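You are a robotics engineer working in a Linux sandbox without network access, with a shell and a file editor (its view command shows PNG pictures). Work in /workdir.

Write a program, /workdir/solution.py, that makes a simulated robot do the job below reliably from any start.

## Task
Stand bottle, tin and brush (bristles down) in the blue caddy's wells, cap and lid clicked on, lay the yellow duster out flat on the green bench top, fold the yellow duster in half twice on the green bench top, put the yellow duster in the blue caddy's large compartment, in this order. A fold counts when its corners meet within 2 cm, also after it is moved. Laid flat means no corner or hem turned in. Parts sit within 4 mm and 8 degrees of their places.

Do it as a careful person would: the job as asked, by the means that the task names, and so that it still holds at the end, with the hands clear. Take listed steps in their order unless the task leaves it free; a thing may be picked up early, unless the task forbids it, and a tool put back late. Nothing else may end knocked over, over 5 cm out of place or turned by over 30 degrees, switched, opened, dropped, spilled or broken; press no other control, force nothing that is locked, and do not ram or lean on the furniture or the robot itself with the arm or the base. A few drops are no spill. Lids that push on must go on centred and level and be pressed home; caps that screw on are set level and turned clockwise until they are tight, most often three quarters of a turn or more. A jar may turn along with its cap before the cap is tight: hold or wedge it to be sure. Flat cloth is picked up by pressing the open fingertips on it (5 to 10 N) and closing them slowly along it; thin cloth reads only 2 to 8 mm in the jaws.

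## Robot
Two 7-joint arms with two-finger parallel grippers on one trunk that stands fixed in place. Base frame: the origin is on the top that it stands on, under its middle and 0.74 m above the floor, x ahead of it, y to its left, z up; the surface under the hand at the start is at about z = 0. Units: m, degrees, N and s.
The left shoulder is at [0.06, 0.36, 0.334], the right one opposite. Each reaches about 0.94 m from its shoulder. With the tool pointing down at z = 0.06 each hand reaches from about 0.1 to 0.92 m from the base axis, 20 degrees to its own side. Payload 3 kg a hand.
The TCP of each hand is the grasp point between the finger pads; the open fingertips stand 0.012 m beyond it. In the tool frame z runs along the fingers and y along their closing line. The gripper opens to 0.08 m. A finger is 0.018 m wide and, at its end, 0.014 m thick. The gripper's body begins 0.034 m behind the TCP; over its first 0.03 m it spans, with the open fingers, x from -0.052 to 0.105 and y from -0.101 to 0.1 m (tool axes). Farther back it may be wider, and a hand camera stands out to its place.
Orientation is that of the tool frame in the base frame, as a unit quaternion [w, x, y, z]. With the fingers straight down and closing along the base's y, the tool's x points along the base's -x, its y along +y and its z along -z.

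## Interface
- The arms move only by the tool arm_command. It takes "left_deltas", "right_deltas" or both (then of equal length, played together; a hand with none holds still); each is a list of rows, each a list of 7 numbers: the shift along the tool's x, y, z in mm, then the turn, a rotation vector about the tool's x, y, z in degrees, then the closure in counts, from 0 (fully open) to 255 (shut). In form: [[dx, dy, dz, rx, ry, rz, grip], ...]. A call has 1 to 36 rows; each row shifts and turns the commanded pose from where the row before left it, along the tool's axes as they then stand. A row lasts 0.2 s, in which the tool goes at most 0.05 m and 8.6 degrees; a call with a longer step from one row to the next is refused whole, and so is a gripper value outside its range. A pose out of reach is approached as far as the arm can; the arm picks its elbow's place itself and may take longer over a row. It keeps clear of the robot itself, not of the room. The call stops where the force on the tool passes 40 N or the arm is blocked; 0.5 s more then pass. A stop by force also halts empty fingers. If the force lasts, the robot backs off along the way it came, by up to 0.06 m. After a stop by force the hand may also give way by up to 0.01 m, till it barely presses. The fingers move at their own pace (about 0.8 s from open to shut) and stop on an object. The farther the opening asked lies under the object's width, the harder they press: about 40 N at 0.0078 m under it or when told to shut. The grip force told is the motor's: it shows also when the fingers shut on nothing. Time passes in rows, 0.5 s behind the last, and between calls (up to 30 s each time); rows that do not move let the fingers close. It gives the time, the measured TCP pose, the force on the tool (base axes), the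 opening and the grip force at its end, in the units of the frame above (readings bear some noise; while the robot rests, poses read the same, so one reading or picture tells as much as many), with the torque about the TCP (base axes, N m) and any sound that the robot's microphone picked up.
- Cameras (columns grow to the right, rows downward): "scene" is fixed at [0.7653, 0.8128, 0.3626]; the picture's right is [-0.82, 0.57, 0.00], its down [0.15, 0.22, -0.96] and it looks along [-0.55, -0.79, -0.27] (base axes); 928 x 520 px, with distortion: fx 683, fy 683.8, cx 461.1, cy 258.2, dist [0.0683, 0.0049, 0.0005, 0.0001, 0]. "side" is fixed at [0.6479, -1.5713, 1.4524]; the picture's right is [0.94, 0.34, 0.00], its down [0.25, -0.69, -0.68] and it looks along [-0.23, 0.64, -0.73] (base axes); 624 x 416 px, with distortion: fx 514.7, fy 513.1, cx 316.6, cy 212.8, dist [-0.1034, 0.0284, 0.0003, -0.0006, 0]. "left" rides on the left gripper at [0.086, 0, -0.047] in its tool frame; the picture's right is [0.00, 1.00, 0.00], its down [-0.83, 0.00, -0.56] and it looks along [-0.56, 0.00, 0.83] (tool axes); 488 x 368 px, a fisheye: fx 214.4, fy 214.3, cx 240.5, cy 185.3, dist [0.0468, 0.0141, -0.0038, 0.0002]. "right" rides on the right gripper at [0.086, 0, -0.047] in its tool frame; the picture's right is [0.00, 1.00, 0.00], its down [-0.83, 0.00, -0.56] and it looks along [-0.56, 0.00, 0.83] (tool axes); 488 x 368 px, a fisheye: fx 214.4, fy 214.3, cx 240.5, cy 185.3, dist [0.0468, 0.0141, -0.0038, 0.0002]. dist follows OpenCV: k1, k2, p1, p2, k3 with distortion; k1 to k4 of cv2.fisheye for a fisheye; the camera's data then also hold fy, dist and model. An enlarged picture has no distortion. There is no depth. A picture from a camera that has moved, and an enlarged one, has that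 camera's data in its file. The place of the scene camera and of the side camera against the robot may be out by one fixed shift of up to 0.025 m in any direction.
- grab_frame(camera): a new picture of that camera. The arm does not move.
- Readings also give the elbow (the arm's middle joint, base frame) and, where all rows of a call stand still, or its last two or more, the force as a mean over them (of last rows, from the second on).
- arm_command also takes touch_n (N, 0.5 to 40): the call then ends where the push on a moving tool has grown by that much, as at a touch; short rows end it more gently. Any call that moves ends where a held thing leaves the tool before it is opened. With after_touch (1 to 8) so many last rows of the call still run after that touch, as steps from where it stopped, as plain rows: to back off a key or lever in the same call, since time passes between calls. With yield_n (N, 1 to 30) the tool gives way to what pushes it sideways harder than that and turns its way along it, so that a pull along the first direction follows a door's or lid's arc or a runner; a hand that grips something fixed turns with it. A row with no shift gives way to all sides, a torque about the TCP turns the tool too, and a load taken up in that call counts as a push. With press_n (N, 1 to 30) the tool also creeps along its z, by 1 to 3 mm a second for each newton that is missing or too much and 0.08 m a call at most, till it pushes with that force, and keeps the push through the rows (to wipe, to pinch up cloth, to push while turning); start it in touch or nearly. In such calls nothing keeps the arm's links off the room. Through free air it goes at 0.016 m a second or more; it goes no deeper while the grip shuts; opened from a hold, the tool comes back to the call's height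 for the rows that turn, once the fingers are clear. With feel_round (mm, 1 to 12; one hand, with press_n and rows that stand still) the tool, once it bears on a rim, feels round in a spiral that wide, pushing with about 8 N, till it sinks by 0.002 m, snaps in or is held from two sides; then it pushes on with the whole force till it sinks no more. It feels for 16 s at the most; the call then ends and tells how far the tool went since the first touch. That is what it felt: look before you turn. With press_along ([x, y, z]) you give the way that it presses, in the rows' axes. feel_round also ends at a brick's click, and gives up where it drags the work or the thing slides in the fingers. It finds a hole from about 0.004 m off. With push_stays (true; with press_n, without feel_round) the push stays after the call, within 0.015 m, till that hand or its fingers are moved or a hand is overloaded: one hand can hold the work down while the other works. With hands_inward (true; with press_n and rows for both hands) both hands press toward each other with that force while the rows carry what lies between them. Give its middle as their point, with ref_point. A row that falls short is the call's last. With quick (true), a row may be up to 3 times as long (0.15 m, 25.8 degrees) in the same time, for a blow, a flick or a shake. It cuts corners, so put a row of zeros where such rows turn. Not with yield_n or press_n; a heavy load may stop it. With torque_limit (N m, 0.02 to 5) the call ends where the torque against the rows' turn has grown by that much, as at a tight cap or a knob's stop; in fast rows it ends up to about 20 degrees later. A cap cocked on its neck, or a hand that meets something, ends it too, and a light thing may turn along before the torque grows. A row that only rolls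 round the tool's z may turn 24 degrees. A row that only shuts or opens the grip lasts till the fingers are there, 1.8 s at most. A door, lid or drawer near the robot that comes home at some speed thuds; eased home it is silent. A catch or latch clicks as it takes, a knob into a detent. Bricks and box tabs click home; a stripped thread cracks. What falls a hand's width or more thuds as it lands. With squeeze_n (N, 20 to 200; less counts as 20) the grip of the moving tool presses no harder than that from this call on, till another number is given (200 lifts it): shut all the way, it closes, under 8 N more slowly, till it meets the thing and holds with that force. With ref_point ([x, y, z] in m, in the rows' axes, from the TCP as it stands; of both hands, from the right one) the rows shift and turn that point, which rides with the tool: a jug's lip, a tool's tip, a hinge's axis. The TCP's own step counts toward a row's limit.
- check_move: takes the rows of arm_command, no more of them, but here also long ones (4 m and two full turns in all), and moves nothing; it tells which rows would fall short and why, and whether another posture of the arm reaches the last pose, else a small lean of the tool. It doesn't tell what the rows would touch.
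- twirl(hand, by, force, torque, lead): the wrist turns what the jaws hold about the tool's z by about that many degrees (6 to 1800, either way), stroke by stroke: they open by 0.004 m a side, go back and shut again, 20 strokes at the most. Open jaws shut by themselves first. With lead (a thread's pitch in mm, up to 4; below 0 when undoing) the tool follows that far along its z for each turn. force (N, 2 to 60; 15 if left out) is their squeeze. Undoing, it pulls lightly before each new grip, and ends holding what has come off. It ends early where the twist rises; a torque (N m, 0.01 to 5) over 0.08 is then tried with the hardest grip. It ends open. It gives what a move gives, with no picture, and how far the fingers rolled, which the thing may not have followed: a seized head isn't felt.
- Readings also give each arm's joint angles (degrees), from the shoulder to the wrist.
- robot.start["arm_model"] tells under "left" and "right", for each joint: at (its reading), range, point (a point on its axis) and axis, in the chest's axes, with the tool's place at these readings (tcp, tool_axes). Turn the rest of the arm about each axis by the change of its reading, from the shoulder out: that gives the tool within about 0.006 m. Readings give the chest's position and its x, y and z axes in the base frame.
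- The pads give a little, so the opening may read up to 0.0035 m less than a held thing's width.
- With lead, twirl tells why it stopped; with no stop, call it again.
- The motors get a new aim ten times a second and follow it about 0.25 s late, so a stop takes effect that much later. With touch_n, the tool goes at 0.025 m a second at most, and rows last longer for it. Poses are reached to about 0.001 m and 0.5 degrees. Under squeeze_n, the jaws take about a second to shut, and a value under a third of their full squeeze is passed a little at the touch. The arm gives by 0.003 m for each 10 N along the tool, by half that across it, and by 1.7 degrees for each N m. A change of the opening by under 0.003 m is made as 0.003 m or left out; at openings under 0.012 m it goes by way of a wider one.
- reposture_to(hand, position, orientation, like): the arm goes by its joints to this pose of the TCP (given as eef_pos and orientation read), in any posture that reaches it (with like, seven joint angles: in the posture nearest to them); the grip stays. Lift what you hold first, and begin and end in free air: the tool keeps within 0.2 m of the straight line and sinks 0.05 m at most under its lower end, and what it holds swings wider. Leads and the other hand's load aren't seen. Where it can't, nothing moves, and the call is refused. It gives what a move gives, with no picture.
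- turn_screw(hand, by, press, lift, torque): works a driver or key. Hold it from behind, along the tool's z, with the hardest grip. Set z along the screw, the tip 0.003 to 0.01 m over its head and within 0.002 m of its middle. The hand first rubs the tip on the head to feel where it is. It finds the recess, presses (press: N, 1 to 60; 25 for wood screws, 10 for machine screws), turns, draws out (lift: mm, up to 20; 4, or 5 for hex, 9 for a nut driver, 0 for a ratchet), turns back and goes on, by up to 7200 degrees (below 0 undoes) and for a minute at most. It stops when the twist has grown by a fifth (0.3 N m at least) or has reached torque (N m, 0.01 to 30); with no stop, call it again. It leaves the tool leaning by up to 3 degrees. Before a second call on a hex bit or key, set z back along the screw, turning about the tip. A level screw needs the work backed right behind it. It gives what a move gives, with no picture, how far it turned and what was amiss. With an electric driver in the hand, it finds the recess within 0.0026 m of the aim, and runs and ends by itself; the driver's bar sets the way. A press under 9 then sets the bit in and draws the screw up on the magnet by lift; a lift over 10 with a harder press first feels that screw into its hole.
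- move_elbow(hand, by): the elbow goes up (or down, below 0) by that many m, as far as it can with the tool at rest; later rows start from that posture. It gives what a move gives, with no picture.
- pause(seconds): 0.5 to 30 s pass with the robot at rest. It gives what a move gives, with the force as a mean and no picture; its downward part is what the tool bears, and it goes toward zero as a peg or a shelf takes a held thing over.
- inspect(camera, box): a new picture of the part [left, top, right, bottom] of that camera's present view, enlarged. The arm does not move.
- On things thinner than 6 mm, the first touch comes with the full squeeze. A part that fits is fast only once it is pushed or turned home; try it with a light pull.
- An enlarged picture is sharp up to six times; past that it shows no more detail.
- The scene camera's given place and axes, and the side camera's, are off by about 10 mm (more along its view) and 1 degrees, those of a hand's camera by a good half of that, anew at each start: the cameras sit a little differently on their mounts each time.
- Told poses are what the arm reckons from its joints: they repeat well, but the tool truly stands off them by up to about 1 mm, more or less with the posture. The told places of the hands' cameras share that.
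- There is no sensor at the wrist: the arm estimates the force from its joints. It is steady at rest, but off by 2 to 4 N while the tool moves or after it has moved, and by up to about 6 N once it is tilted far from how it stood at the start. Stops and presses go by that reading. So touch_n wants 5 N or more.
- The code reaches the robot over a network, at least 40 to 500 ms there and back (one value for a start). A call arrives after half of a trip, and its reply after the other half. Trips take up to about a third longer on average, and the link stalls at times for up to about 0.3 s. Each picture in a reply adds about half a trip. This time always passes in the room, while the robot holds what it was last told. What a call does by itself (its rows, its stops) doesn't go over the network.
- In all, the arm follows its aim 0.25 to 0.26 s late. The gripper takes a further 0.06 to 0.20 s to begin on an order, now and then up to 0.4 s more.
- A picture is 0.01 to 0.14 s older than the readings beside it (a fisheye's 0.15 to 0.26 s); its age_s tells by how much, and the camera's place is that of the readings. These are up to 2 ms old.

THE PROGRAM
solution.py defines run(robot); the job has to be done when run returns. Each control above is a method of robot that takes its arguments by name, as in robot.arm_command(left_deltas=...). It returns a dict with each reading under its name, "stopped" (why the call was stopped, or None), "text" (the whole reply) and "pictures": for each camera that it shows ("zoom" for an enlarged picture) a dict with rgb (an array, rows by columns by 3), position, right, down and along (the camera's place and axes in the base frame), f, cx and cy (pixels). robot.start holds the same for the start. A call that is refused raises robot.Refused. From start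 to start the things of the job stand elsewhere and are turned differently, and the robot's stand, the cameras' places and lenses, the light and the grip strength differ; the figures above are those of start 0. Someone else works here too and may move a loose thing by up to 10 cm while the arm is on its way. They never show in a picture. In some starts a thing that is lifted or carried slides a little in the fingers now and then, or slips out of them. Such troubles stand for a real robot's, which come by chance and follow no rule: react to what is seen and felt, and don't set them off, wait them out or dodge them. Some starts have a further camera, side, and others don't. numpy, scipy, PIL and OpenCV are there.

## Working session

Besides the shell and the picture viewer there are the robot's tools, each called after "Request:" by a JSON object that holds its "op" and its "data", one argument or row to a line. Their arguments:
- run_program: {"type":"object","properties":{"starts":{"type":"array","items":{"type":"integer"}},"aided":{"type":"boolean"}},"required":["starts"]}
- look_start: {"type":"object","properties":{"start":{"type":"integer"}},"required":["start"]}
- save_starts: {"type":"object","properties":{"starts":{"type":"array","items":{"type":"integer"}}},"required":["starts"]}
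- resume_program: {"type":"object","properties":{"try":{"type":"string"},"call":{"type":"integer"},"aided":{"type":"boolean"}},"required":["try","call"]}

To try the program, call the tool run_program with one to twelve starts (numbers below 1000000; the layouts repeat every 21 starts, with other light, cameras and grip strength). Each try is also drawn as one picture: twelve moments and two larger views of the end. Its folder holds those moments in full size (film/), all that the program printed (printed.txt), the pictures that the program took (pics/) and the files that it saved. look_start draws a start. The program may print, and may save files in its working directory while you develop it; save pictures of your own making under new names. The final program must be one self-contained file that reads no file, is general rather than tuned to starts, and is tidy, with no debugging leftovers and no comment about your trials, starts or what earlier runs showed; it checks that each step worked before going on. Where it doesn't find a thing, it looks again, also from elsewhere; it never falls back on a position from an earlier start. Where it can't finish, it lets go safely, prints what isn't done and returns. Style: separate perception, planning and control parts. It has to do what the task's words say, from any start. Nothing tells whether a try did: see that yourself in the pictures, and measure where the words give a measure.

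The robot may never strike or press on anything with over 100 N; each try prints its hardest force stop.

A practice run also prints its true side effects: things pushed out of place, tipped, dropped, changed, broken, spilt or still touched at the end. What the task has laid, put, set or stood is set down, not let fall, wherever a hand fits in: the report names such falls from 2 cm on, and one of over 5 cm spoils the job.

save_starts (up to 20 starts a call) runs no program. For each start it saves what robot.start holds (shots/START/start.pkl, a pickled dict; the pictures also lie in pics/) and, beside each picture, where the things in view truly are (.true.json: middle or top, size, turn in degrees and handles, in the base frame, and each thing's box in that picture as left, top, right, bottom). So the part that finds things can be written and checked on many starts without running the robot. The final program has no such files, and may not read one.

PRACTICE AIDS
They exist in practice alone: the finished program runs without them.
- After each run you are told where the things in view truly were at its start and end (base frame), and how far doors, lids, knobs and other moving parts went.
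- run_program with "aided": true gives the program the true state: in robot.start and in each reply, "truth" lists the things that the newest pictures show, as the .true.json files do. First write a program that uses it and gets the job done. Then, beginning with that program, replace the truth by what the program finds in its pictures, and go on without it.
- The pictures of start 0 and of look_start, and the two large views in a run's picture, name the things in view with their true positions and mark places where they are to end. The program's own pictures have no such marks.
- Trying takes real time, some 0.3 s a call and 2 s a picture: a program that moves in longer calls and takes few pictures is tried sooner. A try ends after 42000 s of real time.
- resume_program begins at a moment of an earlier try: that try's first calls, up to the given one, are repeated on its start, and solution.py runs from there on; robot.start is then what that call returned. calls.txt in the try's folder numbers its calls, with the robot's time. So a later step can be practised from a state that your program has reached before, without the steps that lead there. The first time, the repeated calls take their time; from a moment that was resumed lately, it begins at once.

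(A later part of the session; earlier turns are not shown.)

View /workdir/my/m1.png

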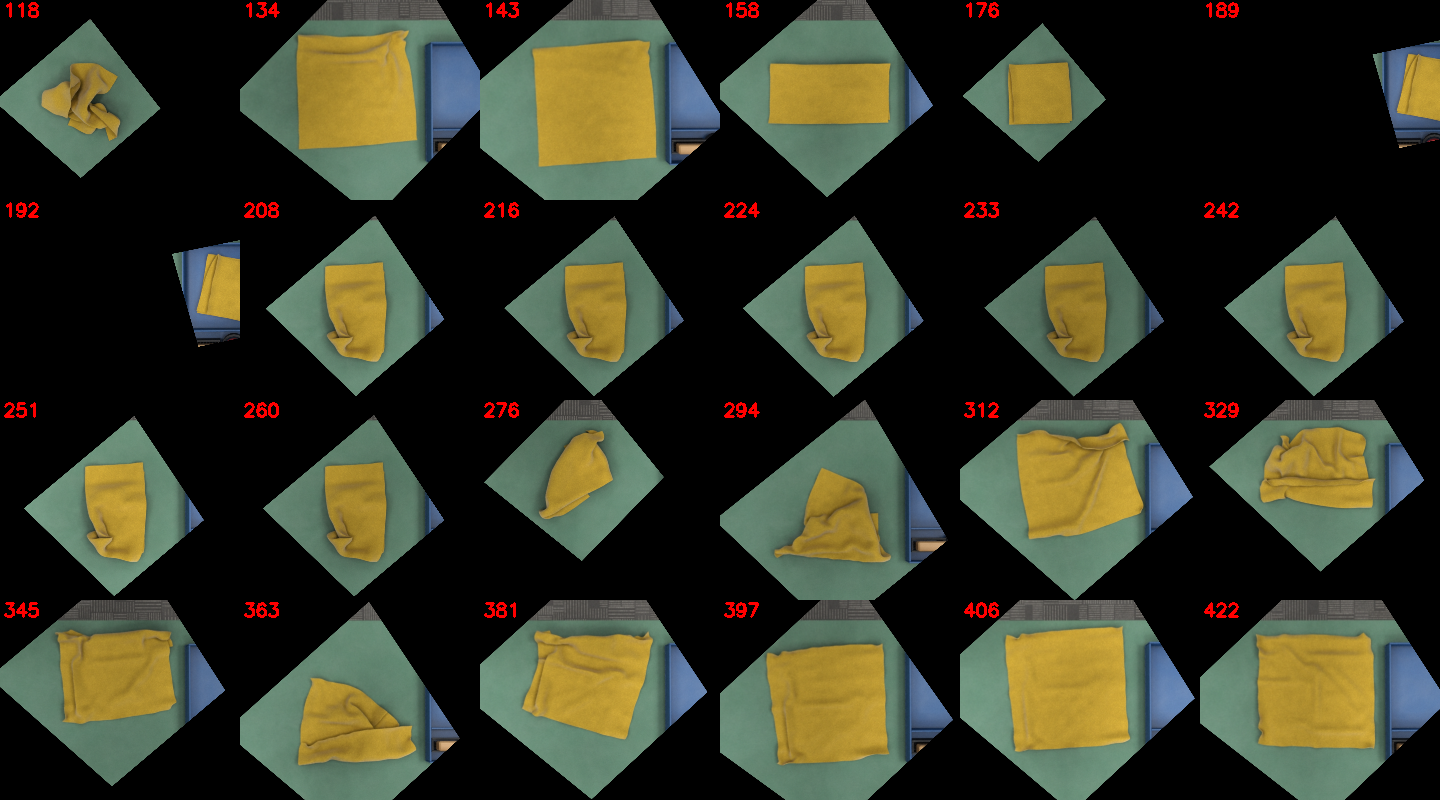

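View /workdir/runs/115_start108/film.png

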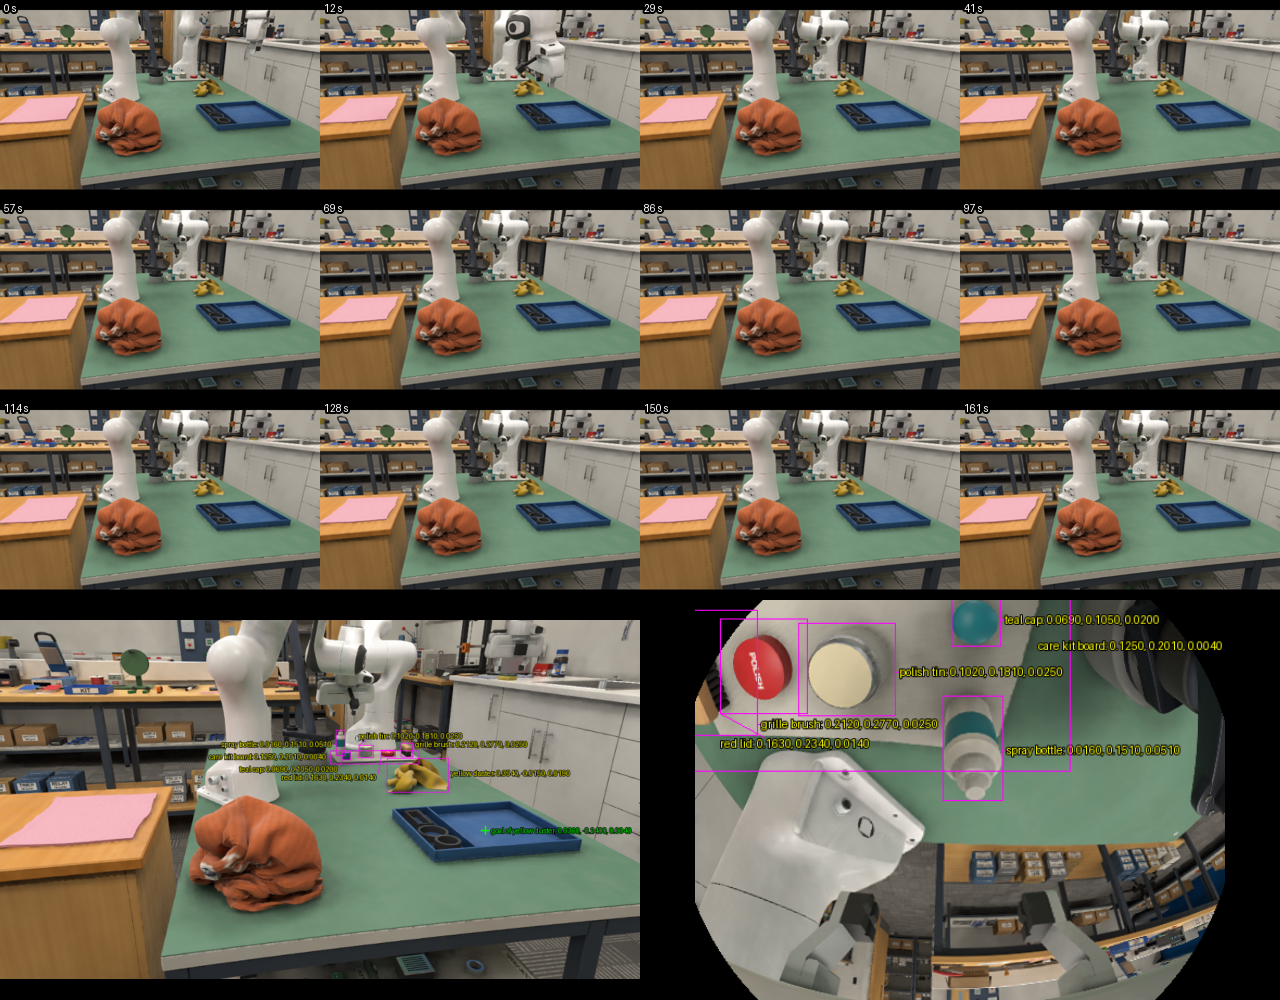

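```bash
cd /workdir && cat src/e_job.py && wc -l src/*.py
```

```text
# ======================================================================================
# The job
# ======================================================================================

class Stuck(Exception):
    """A step that can't be finished."""


class Station:
    """The robot at its bench: finds things and keeps track of them."""
    PARKED = Pose(-0.125, 0.75, 0.293, 0, 5), (45, -40, -70, 135, -45, 70, -45)
    LOOKOUTS = ((0.40, 0.20, 0.42, 100), (0.12, 0.20, 0.36, 150), (0.62, 0.10, 0.42, 60), (0.50, -0.10, 0.42, 20))
    OUTLOOK = (0.17, 0.07), (0.66, 0.28)        # the camera can circle any point between these

    def __init__(self, robot):
        self.arms = Arms(robot)
        self.eye = Eye(robot, self.arms)
        self.scene = Scene({hand: self.arms.shoulder(hand) for hand in HANDS})

    @property
    def here(self):
        return self.arms.pose('right')

    def go(self, path, pace=BRISK, **options):
        return self.arms.move({'right': path}, pace, **options)

    def rise(self, z=0.16):
        return self.here.z > z - 0.01 or self.go(self.here.but(z=z), FAST)

    def travel(self, pose):
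        """Takes the empty right hand to a pose in free air."""
        self.rise()
        path = [pose.but(z=max(pose.z, 0.16)), pose]
        return self.go(path, FAST, rest=1) or (self.arms.swing_out('right', path[0]) and self.go(pose, rest=1))

    def stage(self, point, anew=False):
        """Puts the hand short of a point, in an easy posture and with the point in the camera's view."""
        yaw = self.scene.easy_yaw(point)
        u, v = point[:2] - (0.12 if point[0] < 0.15 else 0.0) * heading(yaw)
        self.rise()
        if anew or length(self.here.point[:2] - (u, v)) > 0.2:
            self.arms.swing_out('right', Pose(u, max(v, 0.2) if u < 0.15 else v, 0.17, yaw, -15), 35)

    def lookouts(self):
        for lookout in self.LOOKOUTS:
            if self.travel(self.eye.over(*lookout)):
                yield self.eye.look()

    def get_ready(self):
        """Clears the left arm away, finds the caddy and calibrates the hand's camera on it."""
        self.arms.swing('left', *self.PARKED)
        for overview in self.lookouts():
            self.eye.cast = overview.cast = bench_tint(overview)
            caddy = find_caddy(overview)
            if caddy is None:
                continue
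            well, pictures = seat_of('tin', caddy).point + 0.016 * UP, [overview]
            for turn_by in (-90, 0, 90):
                self.travel(Pose(well[0], well[1], 0.16, self.scene.easy_yaw(well) + turn_by, -8))
                pictures += [self.eye.look(), self.eye.zoom(well, 0.11)]
            self.eye.mount, self.scene.caddy, misfit = calibrate(pictures, caddy)
            if misfit < 0.0005:
                self.note_heap(overview)
                return
        raise Stuck('the caddy was not found')

    def note_heap(self, picture):
        outline = duster_outline(picture, 0.01)
        if outline is not None:
            middle = middle_of(outline)
            self.scene.duster = np.vstack([np.insert(middle + share * (outline - middle), 2, z, axis=1)
                                           for share, z in ((1.0, 0.03), (0.7, 0.07))])

    def update_caddy(self, picture):
        """Follows the caddy in a picture; False if it is no longer about where it was."""
        caddy = track_caddy(picture, self.scene.caddy)
        if caddy is None:
            rough = find_caddy(picture)
            caddy = track_caddy(picture, rough) if rough and abs(wrap(rough.yaw - self.scene.caddy.yaw)) < 45 else None
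        if caddy is not None:
            for name, place in self.scene.parts.items():
                if in_caddy(place.point, self.scene.caddy):
                    point = caddy.carry((place.point - self.scene.caddy.point) @ self.scene.caddy.axes)
                    self.scene.parts[name] = Place(*point, place.yaw + caddy.yaw - self.scene.caddy.yaw, *place[4:])
            self.scene.caddy = caddy
        return caddy is not None

    def see(self, names, point, radius=0.07):
        """Notes the places of those of the named parts that show about a point, and returns them."""
        seen = see_parts(self.eye.zoom(point, radius), names, self.scene.caddy)
        self.scene.parts.update(seen)
        return seen

    def watch(self, name, point):
        """Looks at a part till it keeps still; False if it doesn't show plainly."""
        for _ in range(4):
            before = self.scene.parts[name]
            if not self.see([name], point):
                return False
            if length(self.scene.parts[name].point - before.point) < 0.003:
                break
        return True

    def survey(self, names, picture):
        """Notes the places of the named parts, taking a close look at each patch of their colours in a picture."""
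        seen = {}
        for colour in dict.fromkeys(PARTS[name].colour for name in names):
            for _, spot in patches(picture, colour):
                wanted = [name for name in names if name not in seen]
                if any(PARTS[name].colour == colour for name in wanted):
                    seen.update(self.see(wanted, spot))
        return seen

    def study(self, name, part, picture):
        """Looks from four sides at each patch of a part's colour that the other parts don't account for."""
        known = [item for item in self.scene.parts.items() if item[0] != name]
        for _, spot in islice(patches(picture, part.colour, known), 3):
            toward = (picture.origin - spot)[:2]
            middle = np.clip(spot[:2] + toward * 0.06 / max(length(toward), 0.2), *self.OUTLOOK)
            yaw = self.scene.easy_yaw(np.append(middle, 0))
            views = [self.eye.zoom(spot, 0.08) for angle in (0, 90, 180, 270)
                     if self.travel(self.eye.over(*middle + 0.08 * heading(angle), 0.25, yaw))]
            fits = (fit_askew(views, name, guise, spot, known) for guise in GUISES[name])
            place = agreed_place(views, name, self.scene.caddy) or next(filter(None, fits), None)
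            if place:
                self.scene.parts[name] = place
                return True
        return False

    def sight_end(self, name):
        """Looks at an end of a cap or a lid that leans or lies, to tell whether it is the open one."""
        place = self.scene.parts[name]
        middle = middle_of_part(name, place)
        for way in sorted((place.up, -place.up), key=lambda way: way @ (unit(middle - self.scene.shoulder) - 3 * UP)):
            if self.travel(self.eye.over(*(middle + 0.12 * way)[:2], 0.22, self.scene.easy_yaw(middle))):
                self.scene.parts[name] = right_way_round(self.eye.zoom(middle, 0.04), name, place)
                return

    def search(self, name, others):
        """Looks for a part, first from where the hand is and then all over the bench."""
        for part in GUISES[name]:
            for picture in chain([self.eye.look()], self.lookouts()):
                self.update_caddy(picture)
                if name in self.survey([name, *others], picture) or self.study(name, part, picture):
                    return
        raise Stuck(f'the {name} was not found')

    def clear_hands(self):
        """Sets down whatever the hands hold and lifts them clear."""
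        for hand in HANDS:
            if self.arms.aim[hand].gap < 0.01 and self.arms.bear([hand]):
                self.arms.move({hand: self.arms.pose(hand).but(z=0.012)}, SLOW, touch_n=8)
            pose = self.arms.pose(hand).but(gap=min(0.08, self.arms.gap(hand) + PLAY))
            if pose.z < 0.15:
                self.arms.move({hand: [pose, pose.but(z=0.16)]})


class Packer:
    """Stands the parts in the caddy and clicks the cap and the lid on."""

    def __init__(self, station):
        self.station, self.arms, self.eye, self.scene = station, station.arms, station.eye, station.scene
        self.go = station.go
        self.loose = list(PARTS)

    def pack(self, name):
        misses = 0
        for _ in range(12):
            if name not in self.scene.parts:
                self.station.search(name, self.loose)
            grasp = self.approach(name, misses)
            misses = 0 if grasp and self.pick(name, grasp) else misses + 1
            if misses:
                continue
            if not self.scene.parts[name].upright:
                self.put_by(name, grasp)
            elif self.seat(name, grasp) and self.is_seated(name):
                return self.loose.remove(name)
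        raise Stuck(f'the {name} could not be put in its place')

    def hover(self, name, grasp):
        top = self.scene.parts[name].carry(PARTS[name].hull)[:, 2].max()
        return grasp.but(z=top + 0.045)

    def approach(self, name, misses):
        """Brings the hand over a part and sights it from there.  Returns the grasp, or None.
        A part that is askew is tried another way after each miss."""
        for attempt in range(3):
            self.station.stage(self.scene.parts[name].point, anew=attempt == 1)
            self.station.survey([other for other in self.loose if other != name or self.scene.parts[name].upright],
                                self.eye.look())
            if PARTS[name].host and abs(self.scene.parts[name].up[2]) < 0.9:
                self.station.sight_end(name)
            first = 0 if self.scene.parts[name].upright else 3 * (misses % 3)
            grasp = next((grasp for grasp in islice(grasps(name, self.scene), first, first + 8 * (attempt + 1))
                          if self.arms.can_move({'right': [grasp.but(z=0.15), self.hover(name, grasp), grasp]})), None)
            if grasp is None:
                continue
            hover = self.hover(name, grasp)
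            self.go([hover.but(z=max(hover.z + 0.02, 0.12)), hover], rest=1)
            if not self.scene.parts[name].upright:
                return grasp
            if self.station.watch(name, grasp.point - 0.01 * UP):
                place = self.scene.parts[name]
                aim = grasp_of(name, place, grasp.yaw, grasp.pitch)
                if place.upright and length(aim.point - grasp.point) < 0.02 and abs(aim.yaw - grasp.yaw) < 25:
                    return aim
                continue
            self.station.rise()
            if not self.station.study(name, PARTS[name], self.eye.look()):
                break
        del self.scene.parts[name]
        self.station.rise()
        return None

    def holds(self, grasp):
        return -0.005 < self.arms.gap('right') - (grasp.gap - PLAY) < 0.003

    def pick(self, name, grasp):
        """Lowers the jaws round a part, by feel where it leans on something, and lifts it a little."""
        above = grasp.shifted(*-0.025 * grasp.but(pitch=0).axes[:, 2])
        upright = self.scene.parts[name].upright
        self.go([above.but(z=self.station.here.z), grasp if upright else above], STEADY)
        if not upright and not self.go(grasp, SLOW, touch_n=8):
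            self.go(self.station.here.shifted(dz=0.002))
        arrived = length(self.station.here.point - grasp.point) < (0.003 if upright else 0.013)
        shut = self.station.here.but(gap=0.0)
        return arrived and self.go([shut, shut.shifted(dz=0.012)], STEADY) and self.holds(grasp) or self.give_up(name)

    def give_up(self, name):
        """Leaves a part to be looked for and taken afresh."""
        self.station.clear_hands()
        self.scene.parts.pop(name, None)
        return False

    def carry(self, name, grasp, target, height):
        """Carries the held part until its foot is at a height over a target: low over the bench if the arm
        can follow, or else high up and into another posture.  Returns the pose that sets it there."""
        hold, options = hold_of(grasp, self.scene.parts[name]), settings(name, self.scene, grasp, target)
        for lift, setting in product((0.0, 0.05), dict.fromkeys(options)):
            above = setting.shifted(dz=height - target.z)
            route = carry_route(name, self.scene, hold, grasp.gap - PLAY, self.station.here, above)
            route = [pose.shifted(dz=lift) for pose in route[:-1]] + route[-1:]
            if self.arms.can_move({'right': route + [setting]}):
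                return setting if self.go(route, STEADY, rest=1) and self.holds(grasp) else None
        for setting in dict.fromkeys(reversed(options)):
            above = setting.shifted(dz=height - target.z)
            self.go(self.station.here.but(z=0.21), STEADY)
            if (self.holds(grasp) and self.station.here.z > 0.14 and self.arms.swing_out('right', above.but(z=0.21))
                    and self.arms.can_move({'right': [above, setting]})):
                return setting if self.go(above, STEADY, rest=1) and self.holds(grasp) else None
        return None

    def seat(self, name, grasp):
        """Carries the held part to its seat, feels it in and lets go."""
        part, before = PARTS[name], seat_of(name, self.scene.caddy)
        setting = self.carry(name, grasp, before, part.mouth + 0.024)
        if setting is None:
            return self.put_by(name, grasp)
        self.station.update_caddy(self.eye.look())
        seat = seat_of(name, self.scene.caddy)
        aim = setting.shifted(*seat.point - before.point).but(yaw=setting.yaw + seat.yaw - before.yaw)
        above = aim.but(z=self.station.here.z)
        self.arms.sounds = ''
        self.go([above, aim.shifted(dz=part.mouth - part.seat + 0.012)], STEADY)
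        touched = not self.go(aim.shifted(dz=-0.006), SLOW, touch_n=8)
        if not self.holds(grasp):
            return self.give_up(name)
        if touched and not self.clicked() and self.station.here.z > aim.z + (0.003 if part.host else 0.008):
            self.arms.press('right', 20 if part.host else 9, 5, feel_round=4)
        if touched and part.host and not self.clicked():
            self.arms.press('right', 20, 6)
        if not self.clicked() and (self.station.here.z > aim.z + (0.005 if part.host else 0.012) or part.host and not touched):
            self.go(above, rest=1)
            return self.put_by(name, grasp)
        self.scene.parts[name] = seat
        opened = self.station.here.but(gap=grasp.gap - 0.004)
        self.go([opened, opened.but(z=0.16)], rest=1)
        return not part.host or self.press_home(name, seat, aim)

    def clicked(self):
        return 'snap' in self.arms.sounds

    def press_home(self, name, seat, setting):
        """Presses with the shut fingertips on a cap or a lid that has not clicked yet.  Returns whether it has."""
        thumb = thumb_on(name, seat, setting)
        if not self.clicked():
            self.go([thumb.but(z=0.16), thumb.shifted(dz=0.006)], STEADY)
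            self.arms.press('right', 30, 9)
            if not self.clicked():
                self.go(self.station.here.shifted(dz=-0.016), SLOW, rest=2)
            self.go(thumb.but(z=0.16), rest=1)
        return self.clicked()

    def put_by(self, name, grasp):
        """Sets the held part on the bare bench, to be taken afresh."""
        for target in resting_places(name, self.scene, grasp, self.station.here.point):
            setting = self.holds(grasp) and self.carry(name, grasp, target, 0.012)
            if setting:
                self.go(setting.shifted(dz=-0.003), SLOW, touch_n=6)
                self.go(self.station.here.but(gap=grasp.gap - 0.004))
                break
        return self.give_up(name)

    def is_seated(self, name):
        """Looks whether a part stands where it belongs.  A click tells more than the picture does."""
        self.station.update_caddy(self.eye.look())
        seat = seat_of(name, self.scene.caddy)
        del self.scene.parts[name]
        if not (self.station.see([name], seat.point + 0.03 * UP) or self.station.survey([name], self.eye.look())):
            self.station.search(name, ())
        place = self.scene.parts[name]
        return abs(place.up[2]) > 0.99 and length(
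            middle_of_part(name, place) - middle_of_part(name, seat)) < (0.02 if PARTS[name].host else 0.004)


   179 src/a_common.py
   523 src/b_see.py
   524 src/c_plan.py
   177 src/d_control.py
   316 src/e_job.py
   197 src/f_fold.py
    15 src/g_run.py
  1931 total
```

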